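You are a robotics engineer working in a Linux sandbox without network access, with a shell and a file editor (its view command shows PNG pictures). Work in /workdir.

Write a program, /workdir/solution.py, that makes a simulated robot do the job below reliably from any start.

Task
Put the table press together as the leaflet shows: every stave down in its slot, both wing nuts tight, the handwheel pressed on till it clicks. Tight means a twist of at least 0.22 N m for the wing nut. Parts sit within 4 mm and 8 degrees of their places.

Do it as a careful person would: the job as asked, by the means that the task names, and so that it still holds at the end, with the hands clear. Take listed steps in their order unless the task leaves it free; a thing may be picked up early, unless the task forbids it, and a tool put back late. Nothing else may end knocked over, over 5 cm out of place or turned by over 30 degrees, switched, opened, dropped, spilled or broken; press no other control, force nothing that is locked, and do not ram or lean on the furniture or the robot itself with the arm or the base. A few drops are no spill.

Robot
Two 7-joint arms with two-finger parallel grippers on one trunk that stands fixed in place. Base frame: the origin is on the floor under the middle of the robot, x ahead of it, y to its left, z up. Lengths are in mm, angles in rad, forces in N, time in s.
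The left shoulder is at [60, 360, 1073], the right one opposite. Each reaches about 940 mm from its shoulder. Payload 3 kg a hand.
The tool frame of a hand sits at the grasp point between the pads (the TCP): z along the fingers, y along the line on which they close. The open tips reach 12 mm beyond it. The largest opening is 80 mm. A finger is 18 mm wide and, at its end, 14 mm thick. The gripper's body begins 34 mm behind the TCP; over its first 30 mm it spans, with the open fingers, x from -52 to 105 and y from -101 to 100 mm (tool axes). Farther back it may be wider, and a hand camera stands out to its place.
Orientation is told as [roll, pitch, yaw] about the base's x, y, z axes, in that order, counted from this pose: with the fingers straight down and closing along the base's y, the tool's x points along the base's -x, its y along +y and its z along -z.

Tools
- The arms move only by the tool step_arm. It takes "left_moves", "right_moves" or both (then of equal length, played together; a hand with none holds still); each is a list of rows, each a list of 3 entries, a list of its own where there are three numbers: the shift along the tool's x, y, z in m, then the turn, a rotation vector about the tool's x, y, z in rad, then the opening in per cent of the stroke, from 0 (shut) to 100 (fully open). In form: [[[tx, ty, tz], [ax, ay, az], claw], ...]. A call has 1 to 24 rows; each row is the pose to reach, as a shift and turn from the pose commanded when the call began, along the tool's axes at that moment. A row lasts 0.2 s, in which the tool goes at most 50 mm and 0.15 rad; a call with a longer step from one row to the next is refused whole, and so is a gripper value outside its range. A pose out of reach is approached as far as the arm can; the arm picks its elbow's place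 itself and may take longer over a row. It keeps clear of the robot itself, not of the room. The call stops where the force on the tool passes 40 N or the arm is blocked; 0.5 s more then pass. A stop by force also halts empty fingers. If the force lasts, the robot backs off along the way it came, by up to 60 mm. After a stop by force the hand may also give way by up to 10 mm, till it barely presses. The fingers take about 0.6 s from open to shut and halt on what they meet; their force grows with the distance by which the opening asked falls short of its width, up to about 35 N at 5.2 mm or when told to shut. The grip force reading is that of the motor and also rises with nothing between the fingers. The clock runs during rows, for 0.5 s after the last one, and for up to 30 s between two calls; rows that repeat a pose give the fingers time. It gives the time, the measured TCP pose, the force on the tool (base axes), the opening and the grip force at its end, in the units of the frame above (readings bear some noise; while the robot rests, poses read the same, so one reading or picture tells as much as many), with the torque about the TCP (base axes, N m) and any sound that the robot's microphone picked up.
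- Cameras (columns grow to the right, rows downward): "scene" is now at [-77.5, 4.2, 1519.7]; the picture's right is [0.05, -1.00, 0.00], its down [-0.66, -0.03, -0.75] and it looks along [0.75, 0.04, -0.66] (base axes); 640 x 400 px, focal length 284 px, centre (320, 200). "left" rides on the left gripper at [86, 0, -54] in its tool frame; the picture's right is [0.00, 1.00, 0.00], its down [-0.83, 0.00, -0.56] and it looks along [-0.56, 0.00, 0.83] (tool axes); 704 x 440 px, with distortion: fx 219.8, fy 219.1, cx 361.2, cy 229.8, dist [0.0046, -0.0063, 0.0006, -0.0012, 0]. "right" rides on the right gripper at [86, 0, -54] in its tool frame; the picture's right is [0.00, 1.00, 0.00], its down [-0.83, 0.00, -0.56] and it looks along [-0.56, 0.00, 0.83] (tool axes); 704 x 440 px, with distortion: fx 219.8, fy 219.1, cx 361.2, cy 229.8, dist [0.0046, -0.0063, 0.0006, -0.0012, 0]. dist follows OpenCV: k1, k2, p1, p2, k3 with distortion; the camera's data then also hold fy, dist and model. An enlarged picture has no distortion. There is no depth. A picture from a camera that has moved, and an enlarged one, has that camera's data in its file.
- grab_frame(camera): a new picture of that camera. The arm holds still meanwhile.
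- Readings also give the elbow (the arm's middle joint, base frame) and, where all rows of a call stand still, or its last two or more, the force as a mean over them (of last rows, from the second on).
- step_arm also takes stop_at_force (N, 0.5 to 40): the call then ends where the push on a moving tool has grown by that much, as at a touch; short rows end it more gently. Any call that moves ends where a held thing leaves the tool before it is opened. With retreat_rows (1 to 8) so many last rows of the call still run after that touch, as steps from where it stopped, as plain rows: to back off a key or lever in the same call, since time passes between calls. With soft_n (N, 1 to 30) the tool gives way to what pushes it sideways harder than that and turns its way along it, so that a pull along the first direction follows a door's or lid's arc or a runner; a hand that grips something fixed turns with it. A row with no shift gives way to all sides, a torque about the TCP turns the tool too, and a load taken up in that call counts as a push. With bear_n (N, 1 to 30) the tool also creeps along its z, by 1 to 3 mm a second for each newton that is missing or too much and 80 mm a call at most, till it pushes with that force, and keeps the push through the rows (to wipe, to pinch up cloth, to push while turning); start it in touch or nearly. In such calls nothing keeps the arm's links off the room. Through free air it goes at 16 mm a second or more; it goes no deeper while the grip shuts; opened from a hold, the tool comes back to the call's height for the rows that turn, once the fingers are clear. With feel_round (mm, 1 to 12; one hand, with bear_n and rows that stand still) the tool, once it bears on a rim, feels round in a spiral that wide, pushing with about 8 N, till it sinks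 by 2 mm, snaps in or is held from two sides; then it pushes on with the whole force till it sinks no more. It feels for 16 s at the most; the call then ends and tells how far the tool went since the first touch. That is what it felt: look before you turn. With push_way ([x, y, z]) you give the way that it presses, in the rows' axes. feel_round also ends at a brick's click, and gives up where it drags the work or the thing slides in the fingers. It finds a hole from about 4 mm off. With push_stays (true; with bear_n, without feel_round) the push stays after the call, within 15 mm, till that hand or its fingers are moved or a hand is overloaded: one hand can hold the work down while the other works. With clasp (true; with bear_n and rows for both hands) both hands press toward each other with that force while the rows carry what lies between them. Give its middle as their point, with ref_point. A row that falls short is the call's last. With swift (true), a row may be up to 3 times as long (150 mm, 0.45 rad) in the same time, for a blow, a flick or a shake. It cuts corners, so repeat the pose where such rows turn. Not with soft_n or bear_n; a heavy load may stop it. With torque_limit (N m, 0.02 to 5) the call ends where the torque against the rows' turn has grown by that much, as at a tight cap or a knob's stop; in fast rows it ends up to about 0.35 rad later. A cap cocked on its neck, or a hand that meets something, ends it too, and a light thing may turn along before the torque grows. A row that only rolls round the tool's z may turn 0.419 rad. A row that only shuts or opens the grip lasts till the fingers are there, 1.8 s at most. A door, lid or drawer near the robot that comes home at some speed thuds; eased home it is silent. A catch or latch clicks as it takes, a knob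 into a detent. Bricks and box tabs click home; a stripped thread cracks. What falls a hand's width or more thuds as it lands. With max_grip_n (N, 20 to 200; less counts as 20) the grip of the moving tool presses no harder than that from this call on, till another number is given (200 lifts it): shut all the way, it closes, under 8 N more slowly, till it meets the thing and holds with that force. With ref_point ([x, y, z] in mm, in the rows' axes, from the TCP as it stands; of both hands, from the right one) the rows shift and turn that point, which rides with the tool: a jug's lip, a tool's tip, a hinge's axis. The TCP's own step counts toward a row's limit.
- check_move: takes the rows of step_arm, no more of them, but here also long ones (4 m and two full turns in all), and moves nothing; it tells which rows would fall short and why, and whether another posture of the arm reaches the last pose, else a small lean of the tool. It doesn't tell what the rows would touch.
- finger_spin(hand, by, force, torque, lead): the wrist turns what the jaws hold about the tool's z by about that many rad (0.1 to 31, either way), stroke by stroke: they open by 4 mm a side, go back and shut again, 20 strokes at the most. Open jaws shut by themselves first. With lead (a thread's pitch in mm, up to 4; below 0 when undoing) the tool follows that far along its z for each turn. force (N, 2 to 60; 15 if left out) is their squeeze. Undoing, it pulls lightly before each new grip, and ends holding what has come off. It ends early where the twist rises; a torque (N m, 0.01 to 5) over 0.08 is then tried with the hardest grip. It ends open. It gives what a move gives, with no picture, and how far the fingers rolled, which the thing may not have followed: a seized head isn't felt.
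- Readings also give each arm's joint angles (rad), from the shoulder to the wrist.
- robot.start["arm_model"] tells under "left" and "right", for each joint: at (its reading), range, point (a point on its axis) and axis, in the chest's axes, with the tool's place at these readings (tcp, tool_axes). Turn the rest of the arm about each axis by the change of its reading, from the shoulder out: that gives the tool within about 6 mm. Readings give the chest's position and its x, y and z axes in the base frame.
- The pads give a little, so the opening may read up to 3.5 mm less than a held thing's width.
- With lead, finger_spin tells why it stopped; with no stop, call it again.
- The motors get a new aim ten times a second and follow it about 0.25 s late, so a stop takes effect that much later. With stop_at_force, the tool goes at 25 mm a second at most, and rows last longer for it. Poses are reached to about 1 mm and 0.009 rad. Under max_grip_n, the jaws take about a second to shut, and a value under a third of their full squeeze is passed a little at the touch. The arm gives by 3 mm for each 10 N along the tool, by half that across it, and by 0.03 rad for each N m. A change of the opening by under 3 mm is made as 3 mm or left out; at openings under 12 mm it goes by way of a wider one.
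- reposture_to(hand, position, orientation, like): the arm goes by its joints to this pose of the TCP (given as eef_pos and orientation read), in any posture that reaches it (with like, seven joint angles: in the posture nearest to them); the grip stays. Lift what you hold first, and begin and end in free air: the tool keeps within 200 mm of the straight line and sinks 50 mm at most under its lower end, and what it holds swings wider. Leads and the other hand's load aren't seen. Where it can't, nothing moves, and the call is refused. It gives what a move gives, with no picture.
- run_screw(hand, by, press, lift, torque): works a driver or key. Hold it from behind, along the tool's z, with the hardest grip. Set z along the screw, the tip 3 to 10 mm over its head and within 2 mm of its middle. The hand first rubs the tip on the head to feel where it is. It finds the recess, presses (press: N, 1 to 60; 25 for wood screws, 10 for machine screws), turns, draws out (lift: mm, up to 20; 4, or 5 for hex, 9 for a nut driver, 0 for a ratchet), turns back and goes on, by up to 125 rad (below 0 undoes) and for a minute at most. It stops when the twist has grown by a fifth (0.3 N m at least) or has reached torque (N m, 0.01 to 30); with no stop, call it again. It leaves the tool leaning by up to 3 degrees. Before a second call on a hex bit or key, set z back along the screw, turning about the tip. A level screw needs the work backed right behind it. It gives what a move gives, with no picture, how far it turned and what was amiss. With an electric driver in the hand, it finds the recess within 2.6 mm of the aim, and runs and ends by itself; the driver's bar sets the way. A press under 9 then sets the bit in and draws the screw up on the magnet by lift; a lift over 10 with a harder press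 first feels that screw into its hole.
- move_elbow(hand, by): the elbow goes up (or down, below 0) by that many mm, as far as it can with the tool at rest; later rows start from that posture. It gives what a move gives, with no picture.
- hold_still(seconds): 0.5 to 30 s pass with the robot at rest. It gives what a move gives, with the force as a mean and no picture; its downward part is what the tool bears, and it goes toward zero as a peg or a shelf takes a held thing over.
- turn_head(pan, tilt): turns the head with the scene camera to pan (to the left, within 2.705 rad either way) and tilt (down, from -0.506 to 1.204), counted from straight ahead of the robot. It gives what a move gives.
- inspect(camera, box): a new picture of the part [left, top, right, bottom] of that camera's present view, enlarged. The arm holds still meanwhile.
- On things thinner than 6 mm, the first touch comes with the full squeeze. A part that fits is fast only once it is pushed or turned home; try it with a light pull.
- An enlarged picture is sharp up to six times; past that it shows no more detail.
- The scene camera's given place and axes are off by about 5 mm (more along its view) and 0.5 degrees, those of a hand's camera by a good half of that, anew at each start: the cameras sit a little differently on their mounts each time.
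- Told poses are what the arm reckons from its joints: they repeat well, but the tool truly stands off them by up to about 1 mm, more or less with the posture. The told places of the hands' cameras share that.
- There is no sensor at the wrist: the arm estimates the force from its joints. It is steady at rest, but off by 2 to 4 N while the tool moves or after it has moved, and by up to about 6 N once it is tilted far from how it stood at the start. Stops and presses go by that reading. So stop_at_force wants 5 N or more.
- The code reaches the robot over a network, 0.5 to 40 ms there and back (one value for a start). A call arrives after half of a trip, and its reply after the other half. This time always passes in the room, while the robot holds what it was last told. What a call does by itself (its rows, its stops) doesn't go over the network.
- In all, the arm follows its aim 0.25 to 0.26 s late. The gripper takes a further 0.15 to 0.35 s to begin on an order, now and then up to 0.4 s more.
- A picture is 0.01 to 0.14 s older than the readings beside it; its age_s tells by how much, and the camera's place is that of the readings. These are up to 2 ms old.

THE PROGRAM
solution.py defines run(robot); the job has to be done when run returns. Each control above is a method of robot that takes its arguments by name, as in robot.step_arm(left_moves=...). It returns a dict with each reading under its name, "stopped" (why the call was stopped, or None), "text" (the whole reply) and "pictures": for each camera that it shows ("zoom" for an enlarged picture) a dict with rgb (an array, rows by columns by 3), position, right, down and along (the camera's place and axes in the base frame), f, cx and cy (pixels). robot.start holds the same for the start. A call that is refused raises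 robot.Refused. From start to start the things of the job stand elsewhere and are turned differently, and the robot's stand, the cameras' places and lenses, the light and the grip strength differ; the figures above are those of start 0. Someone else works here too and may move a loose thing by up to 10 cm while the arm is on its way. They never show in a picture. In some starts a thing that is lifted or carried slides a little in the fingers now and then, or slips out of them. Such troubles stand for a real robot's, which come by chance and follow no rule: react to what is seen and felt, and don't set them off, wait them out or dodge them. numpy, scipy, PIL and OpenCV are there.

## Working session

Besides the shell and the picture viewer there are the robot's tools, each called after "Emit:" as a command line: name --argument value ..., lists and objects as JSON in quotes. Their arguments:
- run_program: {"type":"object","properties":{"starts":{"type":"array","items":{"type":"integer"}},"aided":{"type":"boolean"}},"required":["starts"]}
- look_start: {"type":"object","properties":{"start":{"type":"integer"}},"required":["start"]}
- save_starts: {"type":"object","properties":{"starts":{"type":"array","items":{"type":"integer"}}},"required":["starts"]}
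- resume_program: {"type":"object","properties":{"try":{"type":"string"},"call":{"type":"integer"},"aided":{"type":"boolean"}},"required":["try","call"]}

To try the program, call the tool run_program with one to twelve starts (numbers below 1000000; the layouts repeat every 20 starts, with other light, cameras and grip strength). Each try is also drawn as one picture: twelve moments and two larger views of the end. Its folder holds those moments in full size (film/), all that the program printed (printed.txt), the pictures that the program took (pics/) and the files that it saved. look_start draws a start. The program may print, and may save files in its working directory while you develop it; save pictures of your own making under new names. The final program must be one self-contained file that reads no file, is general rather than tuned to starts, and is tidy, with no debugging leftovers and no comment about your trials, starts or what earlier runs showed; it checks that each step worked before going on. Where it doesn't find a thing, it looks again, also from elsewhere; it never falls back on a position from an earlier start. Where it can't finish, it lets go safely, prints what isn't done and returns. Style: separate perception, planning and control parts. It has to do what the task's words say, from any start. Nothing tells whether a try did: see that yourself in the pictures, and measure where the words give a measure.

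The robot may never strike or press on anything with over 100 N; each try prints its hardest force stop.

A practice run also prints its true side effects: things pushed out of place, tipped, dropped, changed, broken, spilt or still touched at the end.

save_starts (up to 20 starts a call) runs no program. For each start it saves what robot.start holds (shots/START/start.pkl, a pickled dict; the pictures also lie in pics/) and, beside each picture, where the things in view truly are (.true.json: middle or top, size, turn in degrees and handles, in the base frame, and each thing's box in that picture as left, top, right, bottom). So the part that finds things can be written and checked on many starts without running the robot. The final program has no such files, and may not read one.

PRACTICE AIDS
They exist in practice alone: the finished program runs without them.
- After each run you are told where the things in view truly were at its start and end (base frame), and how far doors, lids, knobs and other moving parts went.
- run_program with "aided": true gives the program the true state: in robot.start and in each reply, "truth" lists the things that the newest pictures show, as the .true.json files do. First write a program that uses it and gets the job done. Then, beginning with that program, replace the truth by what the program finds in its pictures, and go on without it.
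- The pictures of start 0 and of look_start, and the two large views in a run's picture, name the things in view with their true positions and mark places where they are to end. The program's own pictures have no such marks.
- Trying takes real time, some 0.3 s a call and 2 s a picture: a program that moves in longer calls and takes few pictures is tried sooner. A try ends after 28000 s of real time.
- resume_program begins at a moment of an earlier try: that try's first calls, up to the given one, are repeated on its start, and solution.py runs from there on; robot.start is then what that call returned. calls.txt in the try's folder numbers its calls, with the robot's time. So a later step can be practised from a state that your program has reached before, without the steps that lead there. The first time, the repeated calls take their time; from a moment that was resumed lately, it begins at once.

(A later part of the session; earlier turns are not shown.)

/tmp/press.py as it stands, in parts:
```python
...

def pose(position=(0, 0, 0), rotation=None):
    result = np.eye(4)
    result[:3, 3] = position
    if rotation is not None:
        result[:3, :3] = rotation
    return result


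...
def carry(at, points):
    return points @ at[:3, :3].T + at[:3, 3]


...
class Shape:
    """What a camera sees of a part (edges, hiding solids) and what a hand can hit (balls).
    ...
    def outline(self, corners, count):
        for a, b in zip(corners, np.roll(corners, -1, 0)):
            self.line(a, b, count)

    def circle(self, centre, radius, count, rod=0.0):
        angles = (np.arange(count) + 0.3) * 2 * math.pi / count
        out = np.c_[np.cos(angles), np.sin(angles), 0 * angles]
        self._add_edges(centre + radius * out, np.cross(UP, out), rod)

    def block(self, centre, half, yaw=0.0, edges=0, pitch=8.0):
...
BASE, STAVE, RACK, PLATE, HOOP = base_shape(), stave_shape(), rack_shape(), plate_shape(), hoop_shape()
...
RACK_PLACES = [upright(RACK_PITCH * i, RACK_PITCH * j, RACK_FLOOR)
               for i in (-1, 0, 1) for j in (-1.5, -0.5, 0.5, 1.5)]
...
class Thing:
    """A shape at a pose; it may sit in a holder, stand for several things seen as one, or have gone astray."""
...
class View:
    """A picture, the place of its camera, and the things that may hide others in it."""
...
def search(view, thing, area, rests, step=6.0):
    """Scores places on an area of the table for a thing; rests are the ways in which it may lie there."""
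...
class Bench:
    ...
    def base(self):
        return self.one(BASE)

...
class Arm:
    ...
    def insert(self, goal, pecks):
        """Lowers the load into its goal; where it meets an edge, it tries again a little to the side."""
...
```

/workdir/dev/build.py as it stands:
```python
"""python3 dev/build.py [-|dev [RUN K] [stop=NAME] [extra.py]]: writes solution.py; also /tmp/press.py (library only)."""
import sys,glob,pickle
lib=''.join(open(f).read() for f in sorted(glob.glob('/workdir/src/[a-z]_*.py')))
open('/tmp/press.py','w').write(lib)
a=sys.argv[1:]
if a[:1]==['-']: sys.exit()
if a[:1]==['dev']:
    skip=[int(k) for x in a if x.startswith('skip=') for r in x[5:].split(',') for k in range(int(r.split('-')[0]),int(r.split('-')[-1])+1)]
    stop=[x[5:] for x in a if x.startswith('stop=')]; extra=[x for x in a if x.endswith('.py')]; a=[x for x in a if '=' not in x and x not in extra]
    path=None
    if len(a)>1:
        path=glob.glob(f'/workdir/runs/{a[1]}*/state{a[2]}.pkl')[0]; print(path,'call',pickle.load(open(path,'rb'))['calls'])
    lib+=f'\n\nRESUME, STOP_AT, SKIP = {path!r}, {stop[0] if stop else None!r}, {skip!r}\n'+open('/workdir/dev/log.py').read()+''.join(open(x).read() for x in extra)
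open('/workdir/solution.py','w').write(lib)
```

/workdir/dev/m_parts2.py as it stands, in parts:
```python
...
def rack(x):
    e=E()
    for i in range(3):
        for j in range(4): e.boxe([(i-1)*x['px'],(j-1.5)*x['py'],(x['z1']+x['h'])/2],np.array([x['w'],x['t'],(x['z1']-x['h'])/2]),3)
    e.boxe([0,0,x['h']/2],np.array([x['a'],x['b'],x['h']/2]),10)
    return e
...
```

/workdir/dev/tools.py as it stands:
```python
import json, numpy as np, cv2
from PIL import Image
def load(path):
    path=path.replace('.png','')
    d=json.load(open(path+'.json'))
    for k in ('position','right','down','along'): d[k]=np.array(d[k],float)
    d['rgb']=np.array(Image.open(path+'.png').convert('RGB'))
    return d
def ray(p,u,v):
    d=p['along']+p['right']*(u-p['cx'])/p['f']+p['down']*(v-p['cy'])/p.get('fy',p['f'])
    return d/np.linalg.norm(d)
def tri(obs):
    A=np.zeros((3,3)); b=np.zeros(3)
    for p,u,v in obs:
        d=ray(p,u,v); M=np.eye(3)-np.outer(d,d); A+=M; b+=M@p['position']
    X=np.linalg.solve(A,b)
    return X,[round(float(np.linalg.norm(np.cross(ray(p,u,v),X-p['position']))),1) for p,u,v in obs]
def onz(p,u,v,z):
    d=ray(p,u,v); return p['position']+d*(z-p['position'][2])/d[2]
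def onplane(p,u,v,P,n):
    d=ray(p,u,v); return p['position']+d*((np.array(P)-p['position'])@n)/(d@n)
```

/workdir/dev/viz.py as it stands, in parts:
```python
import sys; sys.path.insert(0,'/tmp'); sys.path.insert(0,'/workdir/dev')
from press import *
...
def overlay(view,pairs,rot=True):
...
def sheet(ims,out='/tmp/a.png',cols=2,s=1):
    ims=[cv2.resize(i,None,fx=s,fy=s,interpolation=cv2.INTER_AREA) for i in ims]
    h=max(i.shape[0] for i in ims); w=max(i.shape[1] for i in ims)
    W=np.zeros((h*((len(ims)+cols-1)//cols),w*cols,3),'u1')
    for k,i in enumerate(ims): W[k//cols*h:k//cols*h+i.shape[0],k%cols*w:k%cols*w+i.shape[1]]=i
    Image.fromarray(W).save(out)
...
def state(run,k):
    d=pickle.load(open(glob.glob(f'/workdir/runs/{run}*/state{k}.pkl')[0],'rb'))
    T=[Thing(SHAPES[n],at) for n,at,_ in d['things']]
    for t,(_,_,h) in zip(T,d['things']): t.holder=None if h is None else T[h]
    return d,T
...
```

```bash
cd /workdir && for s in 9 11; do W=600 dev/p 028_start$s | grep "feel\|crank\|SETB\|falls\|see wing\|===\|sink\|plan" | sed "s/'right_elbow[^']*'//; s/the force on the tool changed by as much as was asked/FORCE/" | cut -c1-420; done
```

```text
[38] === 14 the press head clock=59.6 real=97
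[38] plan right press head at [ 902.4 -368.9] h88 tilt 25 lean 0 cost 9 0s
[57]   sink False [-0.4  1.1  0.3]
[63] === 15 the left washer clock=92.8 real=120
[63] plan left washer at [ 660.7 -268.6] h9 tilt 35 lean 0 cost 29 0s
[82]   sink True [0.6 0.1 1.4]
[88] === 16 the right washer clock=124.1 real=144
[88] plan right washer at [ 632.5 -324.5] h10 tilt 15 lean 0 cost 19 1s
[107]   sink False [-0.  -0.5  0.7]
[113] === 17 the left wing nut clock=153.7 real=169
[113] plan right wing nut at [ 725.  -302.1] h15 tilt 35 lean 0 cost 23 0s
[129]   sink True [2.3 0.2 4.8]
[130]   feel [-0.6 -0.4  1.2] 178.0 ["right joints allow a turn about the tool's z of: [2.793, -2.967]", 'the right tool went since the first touch: [-3.0, -0.6, -3.5]', 'stopped in row 2 (right hand): it sank and bears again, or is held from two sides; the commanded pose is now the measured one']
[136]   see wing nut d[ 0.9 -0.6  4.4]r[ 0.5 -0.1 -2. ] s=0.88 n=107
[147]   crank 134 calls 6  F0 [-0.1 -0.7  0.7] F [ 1.1 -0.3  0. ] p0 [764.5 167.8 968.9]r[175.7   2.5  89.9] p [807.5 133.2 964.6] -0.21 1.04 0.92 1.08 -0.78 1.26 -0.98
[152]   see wing nut d[ 1.7 -0.1 -1. ]r[ 0.4 -0.1 36.8] s=0.93 n=90
[178]   see wing nut d[-0.5 -1.7 -0.7]r[  0.    0.6 -71.7] s=0.87 n=99
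[205]   see wing nut d[ 0.1  1.  -0.9]r[ -0.1   0.  -71.8] s=0.89 n=89
[231]   see wing nut d[ 0.2  1.7 -0.9]r[ -0.3   0.4 -60.6] s=0.92 n=91
[256]   see wing nut d[ 0.7 -1.4 -1.6]r[ -0.2  -0.6 -45.7] s=0.83 n=88
[256]   see wing nut d[  0.9  -1.2 -11.8]r[  1.1  -1.1 -46.3] s=0.86 n=88
[256] === 18 the right wing nut clock=342.1 real=300
[256] plan right wing nut at [ 694.7 -358.5] h15 tilt 5 lean 0 cost 10 0s
[268] falls short right [ 694.  -359.6  819.5]r[ 180.     5.  -118.8] [789.7 -51.8 995.5]r[-180.    5. -150.] [2.31, -0.89, -2.25, 1.86, -0.86, 0.79, -0.58] right hand would fall short: row 12, 13 (row 12: joint 1 at its end (1 is at the shoulder); short by 29.0 mm and 0.052 rad; another posture of the arm reaches the last pose)
[286]   sink False [-0.5  0.2  1.7]
[287]   feel [-0.5  0.2  1.7] 370.8 ["right joints allow a turn about the tool's z of: [2.443, -3.491]", 'the right tool went since the first touch: [-0.1, 0.0, 0.0]', 'stopped in row 2 (right hand): it sank and bears again, or is held from two sides; the commanded pose is now the measured one']
[293]   see wing nut d[ 0.4 -1.5  2.5]r[ 0.2  0.1 -0.4] s=0.79 n=110
[293]   see wing nut d[-1.7 -1.5 -3.8]r[ 0.1 -0.4 -0.1] s=0.83 n=110
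[297]   crank 97 calls 1 stopped in row 8 (right hand): the force F0 [-0.8  1.4 -0.8] F [-0.1  0.9 -1.7] p0 [775.  -30.1 966.9]r[ 180.   10. -150.] p [803.1 -38.4 966.9] 0.79 1.03 -0.74 0.98 0.70 1.17 -0.37
[302]   see wing nut d[ 1.  -0.5  3.5]r[ -1.1   0.3 -52.4] s=0.84 n=97
[302]   see wing nut d[-1.3 -0.3 -2.2]r[ -0.2   0.1 -52.6] s=0.90 n=97
[306]   crank 115 calls 1 stopped in row 5 (right hand): the force F0 [-0.4  0.6 -1.3] F [-0.2  0.6 -2.2] p0 [798.1 -28.7 967.9]r[ 180.   10. -150.] p [804.6 -38.4 967.7] 0.78 1.03 -0.73 0.97 0.69 1.17 -0.37
[311]   see wing nut d[1.  1.4 4.2]r[-1.6 -0.1 -9. ] s=0.78 n=96
[311]   see wing nut d[-0.5 -0.7 -0.8]r[-0.4 -0.6 -9. ] s=0.92 n=96
[321]   crank 225 calls 7 stopped in row 3 (right hand): the force F0 [1.  1.7 0.4] F [-0.5  4.4 -1.1] p0 [800.5 -32.7 973.6]r[ 180.   10. -150.] p [800.8 -30.9 966.3] 0.77 1.01 -0.68 0.98 0.65 1.15 -0.34
[326]   see wing nut d[ 0.  -1.8 -0.8]r[ 0.2 -0.1 51.8] s=0.85 n=109
[326]   see wing nut d[  0.1  -1.5 -11.1]r[ 0.5 -0.5 51.5] s=0.83 n=103
[345]   see wing nut d[ 1.2 -0.1 -0.2]r[ -0.2   0.1 -18.5] s=0.90 n=96
[345] === 19 the handwheel clock=469.4 real=394
[345] plan left handwheel at [715.9 -89.3] h27 tilt 15 lean 0 cost 10 0s
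[365]   sink True [ 0.2 -0.1  1.6]
[366]   sink True [ 0.7  0.  -0.6]
[38] === 14 the press head clock=59.7 real=97
[38] plan right press head at [ 877.1 -324.7] h88 tilt 15 lean 0 cost 6 0s
[57]   sink False [0.3 0.2 1.3]
[63] === 15 the left washer clock=93.0 real=124
[63] plan right washer at [ 630.  -420.2] h14 tilt 15 lean 0 cost 30 0s
[80]   sink False [ 0.2 -0.3 -1. ]
[86] === 16 the right washer clock=117.7 real=146
[86] plan right washer at [ 638.2 -484.3] h9 tilt 5 lean 0 cost 17 1s
[103]   sink False [0.1 0.2 0.6]
[109] === 17 the left wing nut clock=143.6 real=168
[109] plan right wing nut at [ 698.9 -411.9] h15 tilt 15 lean 0 cost 15 0s
[125]   sink True [0.1 0.5 1. ]
[126]   feel [0.1 0.5 1. ] 167.9 ["right joints allow a turn about the tool's z of: [5.411, -0.698]", 'the right tool went since the first touch: [0.0, 0.0, 0.0]', 'stopped in row 2 (right hand): it sank and bears again, or is held from two sides; the commanded pose is now the measured one']
[132]   see wing nut d[0.7 0.4 0.2]r[-0.7  0.2  0.7] s=0.80 n=101
[132]   see wing nut d[-1.2  0.9 -0.9]r[-0.4  0.2  1.5] s=0.88 n=111
[161]   see wing nut d[-0.1  0.9  5.4]r[ -0.6   0.5 -66.2] s=0.92 n=89
[165]   crank 153 calls 1 stopped in row 19 (left hand): the force F0 [ 0.8 -0.3  0. ] F [ 0.9 -0.6  0.2] p0 [772.8  32.1 969. ]r[-180.   10.  150.] p [807.2  46.4 966.3] 0.30 0.91 0.17 1.00 -0.13 1.07 -0.08
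[170]   see wing nut d[-0.7 -0.1  4.1]r[  0.7   0.  -57.9] s=0.92 n=97
[174]   crank 127 calls 1 stopped in row 15 (left hand): the force F0 [ 2.7 -2.5  1.2] F [ 2.4  0.  -3.4] p0 [764.9  54.9 967.6]r[-180.   10.  150.] p [808.7  45.7 966.9] 0.30 0.92 0.16 0.99 -0.12 1.08 -0.09
[179]   see wing nut d[-0.5 -0.6  4.7]r[0.4 0.  2.5] s=0.92 n=96
[187]   crank 138 calls 5 stopped in row 21 (left hand): the force F0 [ 3.8 -0.1  0.7] F [ 2.8 -1.8  0.4] p0 [764.3  53.9 968.2]r[-180.   10.  150.] p [779.7  27.9 963.4] 0.33 0.81 0.15 1.19 -0.10 0.98 -0.05
[192]   see wing nut d[ 0.2  0.2 -0.3]r[  0.1   0.3 -59.6] s=0.89 n=86
[216]   see wing nut d[-0.2  0.7 -0.1]r[  0.5   0.7 -47.5] s=0.91 n=87
[216] === 18 the right wing nut clock=298.3 real=280
[216] plan right wing nut at [ 707.  -475.6] h14 tilt 0 lean 0 cost 9 0s
[234]   sink True [-0.1 -0.3  1.9]
[235]   feel [ 0.  -0.3  2. ] 324.6 ["right joints allow a turn about the tool's z of: [4.538, -1.571]", 'the right tool went since the first touch: [-0.1, 0.0, 0.0]', 'stopped in row 2 (right hand): it sank and bears again, or is held from two sides; the commanded pose is now the measured one']
[241]   see wing nut d[1.2 0.3 3.8]r[0.2 0.1 0.4] s=0.87 n=109
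[245]   crank 121 calls 1 stopped in row 15 (right hand): the forc F0 [-1.4 -0.9  3.6] F [-0.2 -0.2  3.8] p0 [ 777.5 -173.5  967.4]r[ 180.    5. -150.] p [ 804.9 -137.8  967.1] 0.24 0.81 0.07 1.14 -0.04 1.11 -0.22
[250]   see wing nut d[-0.9  0.1  6.7]r[0.8 0.4 8.2] s=0.94 n=97
[255]   crank 178 calls 2 stopped in row 14 (right hand): the forc F0 [-2.2  0.2  3.5] F [-1.1  0.   2. ] p0 [ 779.9 -177.1  970.4]r[ 180.    5. -150.] p [ 801.4 -130.2  968.2] 0.24 0.79 0.09 1.17 -0.04 1.09 -0.21
[260]   see wing nut d[-1.2  0.2  4.5]r[ 0.4  0.  23.9] s=0.88 n=99
[268]   crank 134 calls 5 stopped in row 9 (right hand): the force F0 [ 0.7 -1.4  4. ] F [-1.8  1.   3.1] p0 [ 790.8 -180.9  968.1]r[ 180.    5. -150.] p [ 761.6 -141.5  962.5] 0.21 0.64 0.11 1.44 -0.06 0.98 -0.20
[273]   see wing nut d[-0.2  0.6  1.4]r[  0.5   0.  -49.9] s=0.94 n=94
[292]   see wing nut d[-1.   0.5  1.3]r[ -0.3  -0.  -28.8] s=0.93 n=97
[292] === 19 the handwheel clock=421.4 real=362
[292] plan right handwheel at [ 663.4 -104. ] h25 tilt 0 lean 0 cost 2 DRAG [ 623.4 -104.   739.4]r[ 0.   0.1 31.7] 3s
[303] plan right handwheel at [ 623.2 -104. ] h26 tilt 10 lean 0 cost 9 0s
[320]   sink False [0.8 0.3 2.8]
[321]   sink True [1.1 0.4 2.9]
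[322]   sink True [1.  0.2 1.2]
```

```bash
cd /workdir && cat >> dev/viz.py <<'E'
def picfile(run,call):
    """the picture of the first inspect at or after this call"""
    d=glob.glob(f'/workdir/runs/{run}*')[0]; calls=[int(l.split()[0]) for l in open(d+'/calls.txt') if 'inspect' in l]
    files=sorted(glob.glob(d+'/pics/*_zoom.png'),key=lambda f:int(f.split('/')[-1].split('_')[0])); calls=calls[-len(files):]
    return next(f for c,f in zip(calls,files) if c>=call)
def picat(run,call): return load(picfile(run,call))
E
cat > dev/pics.py <<'E'
"""python3 dev/pics.py COLS SCALE RUN:CALL ... -> /tmp/a.png (hand pictures turned upright)"""
import sys; sys.path.insert(0,'/workdir/dev')
from viz import *
ims=[]
for a in sys.argv[3:]:
    run,cs=a.split(':')
    for c in cs.split(','):
        p=picat(run,int(c)); im=p['rgb'] if p['position'][0]<0 else p['rgb'][::-1,::-1]
        im=im.copy(); cv2.putText(im,f'{run}:{c}',(4,20),0,0.6,(255,255,0),2); ims.append(im)
sheet(ims,cols=int(sys.argv[1]),s=float(sys.argv[2]))
E
python3 dev/pics.py 3 0.62 028_start9:297,306,321 028_start11:165,174,187,245,255,268; d=runs/028_start1; W=250; grep -v '^\.\.\.' $d/printed.txt | cut -c1-220 | sed -n '/=== 15/,/plan None/p' | grep -v "see \(rack\|hoop\|hand\|strain\)\|'stopped'"
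```

```text
[63] === 15 the left washer clock=91.0 real=119
[63] plan left washer at [ 610.1 -237.8] h10 tilt 15 lean 0 cost 18 1s
[65]    J r 0.18 -0.62 -0.41 2.49 -0.24 1.24 -0.08 [ 420. -470. 1120.]
[67]    J l 0.60 0.95 0.28 1.21 -0.07 0.80 -0.70 [ 609. -221.  872.]
[68]   see board d[ 0.   0.  -0.2]r[ 0. -0. -0.] s=0.85 n=385
[72]   shut w= 25.1 F [-1.4  0.7  0. ]
[76] STOP stopped in row 14 (left hand): the held thing left the tool; the comma ['heard: thud'] F [-0.2 -0.5 -0.5] p [ 742.3   49.1 1078.9] w 0.0
[76] SETBACK the washer slipped out of the fingers
[81]    J l -0.25 -0.57 -0.04 2.50 -0.02 1.21 -0.27 [ 420.  470. 1120.]
[84]   see board d[ 2.5 -1.8  0.7]r[-0.   0.   0.3] s=0.69 n=360
[84]   find washer [983.9 -41.4 740.1]r[ 0. -0. -0.] s=0.42 n=66
[84] === 15 the left washer clock=118.2 real=138
[84] plan None 1s
[87] === 15 the left washer clock=118.2 real=144
[87] plan None 1s
[90] === 15 the left washer clock=118.2 real=152
[90] plan None 1s
[93] === 15 the left washer clock=118.2 real=159
[93] plan None 1s
```

View /tmp/a.png

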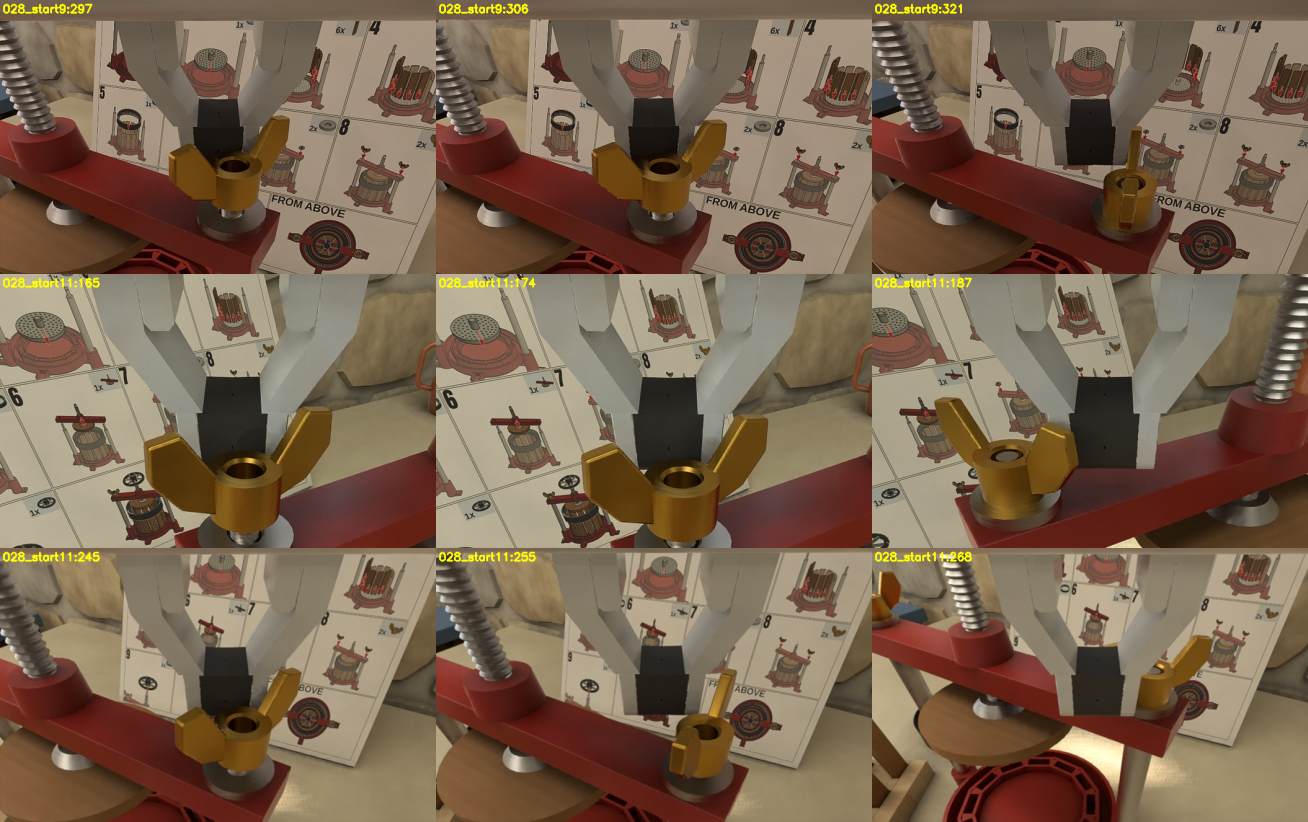

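```bash
cd /workdir && dev/p 028_start9 | grep "  J " | cut -c1-75 | paste - - | column -t -s$'\t' | head -40
```

```text
bash: column: command not found
```

```bash
cd /workdir && dev/p 028_start9 | grep "  J " | sed 's/   J//' | cut -c1-75 | paste - - | head -26
```

```text
[8]  r 0.49 0.81 0.15 1.09 -0.12 1.25 0.63 [700.  56. 983.]	[11]  r 0.33 0.76 0.26 1.19 -0.19 1.21 -0.15 [722.  -1. 983.]
[14]  r 0.69 0.72 0.00 1.34 -0.26 0.97 1.17 [667. 100. 959.]	[18]  r 0.22 0.26 0.04 1.76 0.02 1.19 0.25 [ 656. -200. 1054.]
[23]  r -0.00 -0.58 -0.25 2.49 -0.15 1.22 -0.16 [ 420. -470. 1120.]	[25]  l 0.31 0.60 0.18 1.45 -0.12 1.09 0.52 [704.  50. 984.]
[28]  l 0.15 0.79 0.32 1.11 -0.29 1.33 -0.76 [766. 114. 991.]	[31]  l 0.52 0.52 0.04 1.67 -0.29 0.82 1.09 [670.   6. 960.]
[35]  l 0.07 0.21 0.02 1.83 0.01 1.18 0.09 [ 657.  300. 1052.]	[40]  l -0.10 -0.57 -0.17 2.49 -0.09 1.22 -0.22 [ 420.  470. 1120.]
[42]  r 0.04 0.83 -0.10 1.31 0.38 0.61 -0.60 [ 877. -378.  926.]	[51]  r 0.74 0.85 -0.34 1.01 0.04 0.93 0.54 [ 790.   50. 1046.]
[62]  r 0.81 0.69 -0.36 1.20 -0.02 0.90 0.59 [ 760.   50. 1081.]	[65]  r 0.49 -0.72 -0.64 2.46 -0.42 1.31 0.08 [ 420. -470. 1120.]
[67]  l 0.70 0.98 0.16 1.29 -0.81 0.38 0.93 [ 625. -249.  862.]	[76]  l -0.60 0.95 1.07 1.52 -0.33 0.78 -0.99 [789. 156. 994.]
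[87]  l -0.68 0.86 1.12 1.51 -0.26 0.91 -1.03 [ 781.  191. 1049.]	[90]  l -2.45 0.84 2.36 2.45 -0.56 1.39 0.22 [ 420.  470. 1120.]
[92]  r 0.90 0.52 -0.90 2.18 1.02 0.75 -1.80 [ 624. -339.  872.]	[101]  r 0.71 0.97 -0.71 0.96 0.85 1.35 -1.49 [790. -52. 994.]
[112]  r 0.67 0.90 -0.69 0.92 0.78 1.42 -1.47 [ 789.  -68. 1055.]	[115]  r 0.60 0.66 -0.73 1.93 1.40 0.95 -2.08 [ 705. -338.  868.]
[124]  r 0.83 1.14 -0.62 0.76 1.03 0.90 -0.83 [788. 149. 996.]	[135]  r 0.91 0.90 -0.62 1.03 0.95 0.90 -0.87 [ 769.  117. 1060.]
[138]  r 0.63 -0.81 -0.74 2.46 -0.52 1.37 0.17 [ 420. -470. 1120.]	[140]  l -0.44 0.85 1.03 1.40 -0.74 1.21 -0.94 [ 764.  168. 1004.]
[151]  l -0.19 0.96 0.96 0.95 -0.74 1.44 -1.02 [ 803.  136. 1059.]	[154]  l -0.42 1.03 1.11 1.20 -0.67 1.26 -1.21 [ 790.  155. 1001.]
[177]  l -0.46 1.06 1.27 1.10 -0.76 1.42 -2.33 [ 790.  172. 1059.]	[181]  l -0.30 0.87 0.81 1.22 -0.37 1.17 0.56 [ 790.  155. 1001.]
[204]  l -0.39 0.93 1.04 1.12 -0.53 1.34 -0.53 [ 790.  172. 1059.]	[207]  l -0.20 0.96 0.89 1.06 -0.70 1.41 -0.56 [ 790.  152. 1002.]
[230]  l -0.20 0.99 1.03 0.91 -0.80 1.57 -1.70 [ 790.  152. 1062.]	[234]  l -0.24 0.84 0.72 1.22 -0.28 1.16 1.35 [ 790.  155. 1001.]
[255]  l -0.34 0.86 0.90 1.13 -0.40 1.31 0.43 [ 790.  172. 1059.]	[258]  l -1.09 -0.73 0.66 2.47 0.43 1.32 -0.69 [ 420.  470. 1120.]
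[260]  r 2.22 -0.80 -2.15 1.89 -0.78 0.88 -0.62 [ 692. -363.  880.]	[281]  r 0.81 1.01 -0.81 0.95 0.70 1.32 -0.37 [790. -52. 995.]
[292]  r 0.76 0.93 -0.78 0.85 0.63 1.44 -0.34 [ 783.  -56. 1070.]	[295]  r 0.90 0.92 -0.81 1.13 0.69 1.17 -0.38 [ 775.  -30. 1002.]
[301]  r 0.77 0.92 -0.75 0.92 0.63 1.32 -0.34 [ 794.  -44. 1061.]	[304]  r 0.78 0.98 -0.71 0.94 0.64 1.22 -0.33 [ 798.  -29. 1003.]
[310]  r 0.76 0.93 -0.74 0.89 0.62 1.32 -0.33 [ 795.  -44. 1062.]	[313]  r 0.76 0.99 -0.70 0.92 0.63 1.24 -0.33 [ 801.  -33. 1009.]
[325]  r 0.77 0.90 -0.70 0.93 0.58 1.29 -0.31 [ 791.  -37. 1060.]	[329]  r 0.48 0.86 -0.25 0.99 0.46 1.24 -3.04 [ 790.  -55. 1001.]
[344]  r 0.48 0.84 -0.32 0.89 0.50 1.38 -2.60 [ 790.  -72. 1059.]	[348]  r 0.30 -0.66 -0.50 2.48 -0.31 1.27 -0.01 [ 420. -470. 1120.]
[350]  l -1.85 -1.28 2.04 1.19 0.96 1.05 0.58 [700. -94. 869.]	[359]  l -2.12 -0.97 2.03 1.12 0.89 1.23 -0.20 [ 790.   50. 1069.]
[371]  l -2.06 -0.88 1.96 1.16 0.86 1.29 -0.22 [ 771.   56. 1127.]	[376]  l -1.19 -0.79 0.72 2.47 0.50 1.36 -0.75 [ 420.  470. 1120.]
```

```bash
cd /workdir && cat > dev/pecks.py <<'E'
import sys,glob,re
for d in sorted(glob.glob(f'/workdir/runs/{sys.argv[1]}_start*'),key=lambda s:int(s.split('start')[1])):
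    out=[]
    for l in open(d+'/printed.txt'):
        m=re.search(r'=== (\d+)',l)
        if m: out.append(f' |{m[1]}')
        m=re.search(r'plan (\w).* tilt (\d+) lean (-?\d+)',l)
        if m and out: out.append(f" {m[1]}{m[2]}"+(f'/{m[3]}' if m[3]!='0' else '')+('R' if 'RELAY' in l else 'D' if 'DRAG' in l else ''))
        m=re.search(r'sink (\w+) \[(.*)\]',l)
        if m: out.append(f":{float(m[2].split()[2]):.0f}")
        m=re.search(r'held stave d\[(.*?)\]',l)
        if m and abs(float(m[1].split()[2]))>2.4: out.append(f"(s{float(m[1].split()[2]):.0f})")
        if 'wiggle' in l: out.append('w')
        if 'SETBACK' in l: out.append(' !'+l.split('SETBACK ')[1].strip()[:40])
    print(d.split('start')[1],''.join(out)[:int(sys.argv[2]) if len(sys.argv)>2 else 900])
E
python3 dev/pecks.py 027 330
```

```text
1  |0 l25R l5:0 |1 l15/12:-1 |2 l5/27:4:5:1 |3 l0/27:1 |4 l5:0 |5 l5/18:-1 |6 l60:0 |7 l60:0 |8 l5:-0 |9 l5:17:-1 |10 l0:0 |11 l0:-0 |12 l0:0 |13 l5:-0 |14 r30:16w:16w:0 |15 l10:-1 |16 r15:2 |17 l35:0 |18 r10:1 |19 l10:0:0:-0:-0 !the handwheel doesn't click:-259 |19 l10:0:0:-0:-0 !the handwheel doesn't click:-258 |19 l10:0:-0:-0:-
2  |0 l5:-0 |1 l15/12:-2 |2 l5/27:-1 |3 l0/27:1 |4 l5:-0 |5 l5/18:-0 |6 r60(s3)(s-5):18:18:0 |7 l60 !the left hand finds no free way |7 l60 !the left hand finds no free way |7 l60 !the left hand finds no free way |7 l60 !the left hand finds no free way |7 l60 !the left hand finds no free way
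3  |0 l10:1 |1 l15/15:-1 |2 r10/27(s3):0 |3 l0/27:-0 |4 l10/27:0 |5 l5/27:-0 |6 l60:-0 |7 r60:-0 |8 l5:-0 |9 l10:0 |10 l0:-0 |11 l5:0 |12 l0:-0 |13 l0:0 |14 r20:1 |15 r30:2 |16 r5:-0 |17 r25:2 |18 r0:1 |19 r15:4:2:2:2 !the handwheel doesn't click:-257 |19 r15:3:2:1:1 !the handwheel doesn't click:-257 |19 r15:2:2:2:2 !the handwheel
4  |0 l25R l0:0 |1 l10/12:-1 |2 l10/27:-1 |3 l0/15:-1 |4 l5:-0 |5 l0/12:4:2:-1 |6 l60 !the left hand finds no free way |6 l60 !the left hand finds no free way |6 l60 !the left hand finds no free way |6 l60 !the left hand finds no free way |6 l60 !the left hand finds no free way
5  |0 l40 !the fingers missed the strainer plate |0 l40 l40:6:1 |1 r20/24(s6):4:4:4:7:4:4:4:4:4:6(s-3):4:1 |2 l10/27:-0 |3 l0/27:-0 |4 l20/27:0 |5 l10/27:-0 |6 r60(s-3):-2 |7 l60:1 |8 l20:-1 |9 l20:0 |10 l0/-9:-2 |11 l15:-0 |12 l15:-0 |13 l15 !the hoop isn't seen in the fingers !the hoop isn't seen in the fingers !the hoop isn't s
6  |0 l30R r0:1 |1 r15/9 !the stave isn't seen in the fingers:-43 |1 r15/9 !the stave isn't seen in the fingers:-43 |1 r15/9(s-3)(s3):3:-1 |2 r0/15:-1 |3 r10/27:-0 |4 r5/12:-1 |5 r5:0 |6 r60:0 |7 l60:-1 |8 r5:1 |9 r5:-1 |10 r0:0 |11 r0:0 |12 r10(s8)(s-8):0 |13 l10 !the left hand finds no free way:-36 |13 l5:0 |14 r15:0 |15 r10:-1 
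7  |0 l5:-1 |1 l10/12:-2 |2 l5/27:-1 |3 l0/21:-1 |4 l5:-1 |5 l5/18:-0 |6 r60(s-3):-0 |7 r60:20:20:20:20:20(s8)(s-3):9:10:9:9:1 |8 l5 l5 !the stave slipped out of the fingers |8 !no arm can bring the stave to its place |8 !no arm can bring the stave to its place |8 !no arm can bring the stave to its place |8 !no arm can bring the s
8  |0 l50:-0 |1 r10/12:-1 |2 r0/21:-0 |3 l5/27:0 |4 r5/18:-1 |5 r5:1 |6 r60(s-3)(s3):1 |7 r60(s3):21:21:3 |8 l5 l5:-0 |9 l20:0 |10 l0:-1 |11 l10:-0 |12 l5:0 |13 l0 l0 l0:0 |14 r45 r45:31:17w:17w:17w:17:24w:24w:24w:24:28:32:31:1 |15 r15 r15:-2 |16 r10:-2 |17 r20:1 |18 r0:1 |19 r10:3:1:1:1 !the handwheel doesn't click:-258 |19 r10:2
9  |0 l5:-0 |1 l15/12:-0 |2 l5/27:-0 |3 l0/21:-1 |4 l5:-0 |5 l5/18:-0 |6 r60(s-3):-2 |7 l40/9:-1 |8 l5:-0 |9 l5:-0 |10 l0:0 |11 l0:-0 |12 l0:-0 |13 l0 l0:0 |14 r25:0 |15 l35:2 |16 r15:1 |17 r35:1 |18 r5:1 !the wing nut doesn't get tight |18 !the right hand finds no free way |18 !the right hand finds no free way |18 !the right hand
10  |0 l5:0 |1 l10/12 l10/12:-1 |2 l5/27:-0 |3 l0/27:-0 |4 l5:-0 |5 l5/18:-1 |6 r60(s-3):15:15:-1 |7 l60 !the left hand finds no free way |7 l60 !the left hand finds no free way |7 l60 !the left hand finds no free way |7 l60 !the left hand finds no free way |7 l60 !the left hand finds no free way
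11  |0 l50:0 |1 r15/12(s3) !the stave isn't seen in the fingers:-41 |1 r15/12 !the stave isn't seen in the fingers:-43 |1 r15/12:-0 |2 r0/24:6:6:1 |3 l0/27:0 |4 r5/18:1 |5 r5:1 |6 r60:2 |7 l60:-1 |8 l5:0 |9 l20:2 |10 l0:0 |11 l10:0 |12 l20:2 |13 l0:0 |14 r15 !the fingers missed the press head |14 r25 r25:2 |15 r25:2 |16 r5:2 |17 r1
12  |0 l10:0 |1 l15/12:-1 |2 r5/27(s3):2 |3 l0/27:-0 |4 r5/27:2 |5 l5/27:-0 |6 r60(s-3):18:18:-0 |7 r60:18:19:19:19:19:17:17:-1 |8 l5:1 |9 l10:-0 |10 l0:1 |11 l0:0 |12 l0:0 |13 l0:0 |14 r10D r20D r50:33:33:18w:18w:18w:18:2 |15 r0R:-155 l0:-2 |16 r5:11:11:1 |17 r25:3:6:3:7:3:3:7:6:6:3 !the wing nut slipped out of the fingers |17 !no
```

```bash
cd /workdir && python3 dev/pics.py 2 1 028_start12:161 '028_start1/:83' 2>&1 | tail -1; sed -i "s#d=glob.glob(f'/workdir/runs/{run}\*')\[0\]#d=sorted(glob.glob(f'/workdir/runs/{run}*'))[0]#; s#glob.glob(f'/workdir/runs/{run}\*/state{k}.pkl')\[0\]#sorted(glob.glob(f'/workdir/runs/{run}*'))[0]+f'/state{k}.pkl'#" dev/viz.py; cat > dev/p <<'E'
#!/bin/sh
# dev/p RUN [from] [to] : log of a run
d=$(ls -d /workdir/runs/$1* | head -1)
grep -v '^\.\.\.' $d/printed.txt | cut -c1-${W:-170} | sed -n "${2:-1},${3:-\$}p"
E
sed -i "s#glob.glob(f'/workdir/runs/{a\[1\]}\*/state{a\[2\]}.pkl')\[0\]#sorted(glob.glob(f'/workdir/runs/{a[1]}*'))[0]+f'/state{a[2]}.pkl'#" dev/build.py; python3 dev/pics.py 2 1 028_start12:161 028_start1:83
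```

```text
FileNotFoundError: [Errno 2] No such file or directory: '/workdir/runs/028_start1/film/calls.txt'
```

View /tmp/a.png

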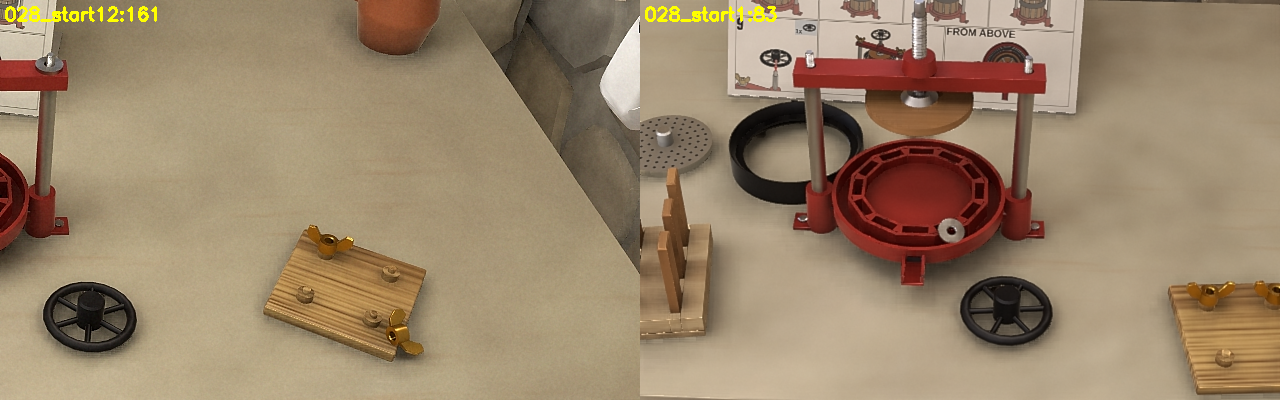

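```bash
cd /workdir && cat > /tmp/r2.py <<'E'
import sys; sys.path.insert(0,'/workdir/dev')
from viz import *
run='028_start11'; d,T=state(run,14); base=T[0]
s=Shape('x')
for y in (-1,1): s.block((0,y*122,2),(10,10,2),edges=5)
s.circle((0,0,34.5),84.85,60); s.circle((0,0,34.5),53,60); s.circle((0,0,42.3),48,60); s.circle((0,0,28),88.9,60)
s.block((-103, 0, 37), (17, 11, 6),edges=5)
r=Shape('r')
for p in RACK_PLACES: r.outline(carry(p,np.array([[-5,-13,17],[5,-13,17],[5,13,17],[-5,13,17]])[:,[1,0,2]]*1.),3)
ims=[]
for c,side in ((12,'right'),(15,'right'),(29,'left')):
    v=View(picat(run,c),d['arms'][side][0],T)
    ims.append(overlay(v,[(Thing(s,base.at,includes=(base,)),base.at)]))
run='027_start12'; d,T=state(run,17); rack=[t for t in T if t.shape is RACK][0]
v=View(picat(run,635),d['scene'],T); ims.append(overlay(v,[(Thing(r,rack.at,includes=(rack,)),rack.at)],False))
sheet(ims)
E
python3 /tmp/r2.py
```

```text
(no output)
```

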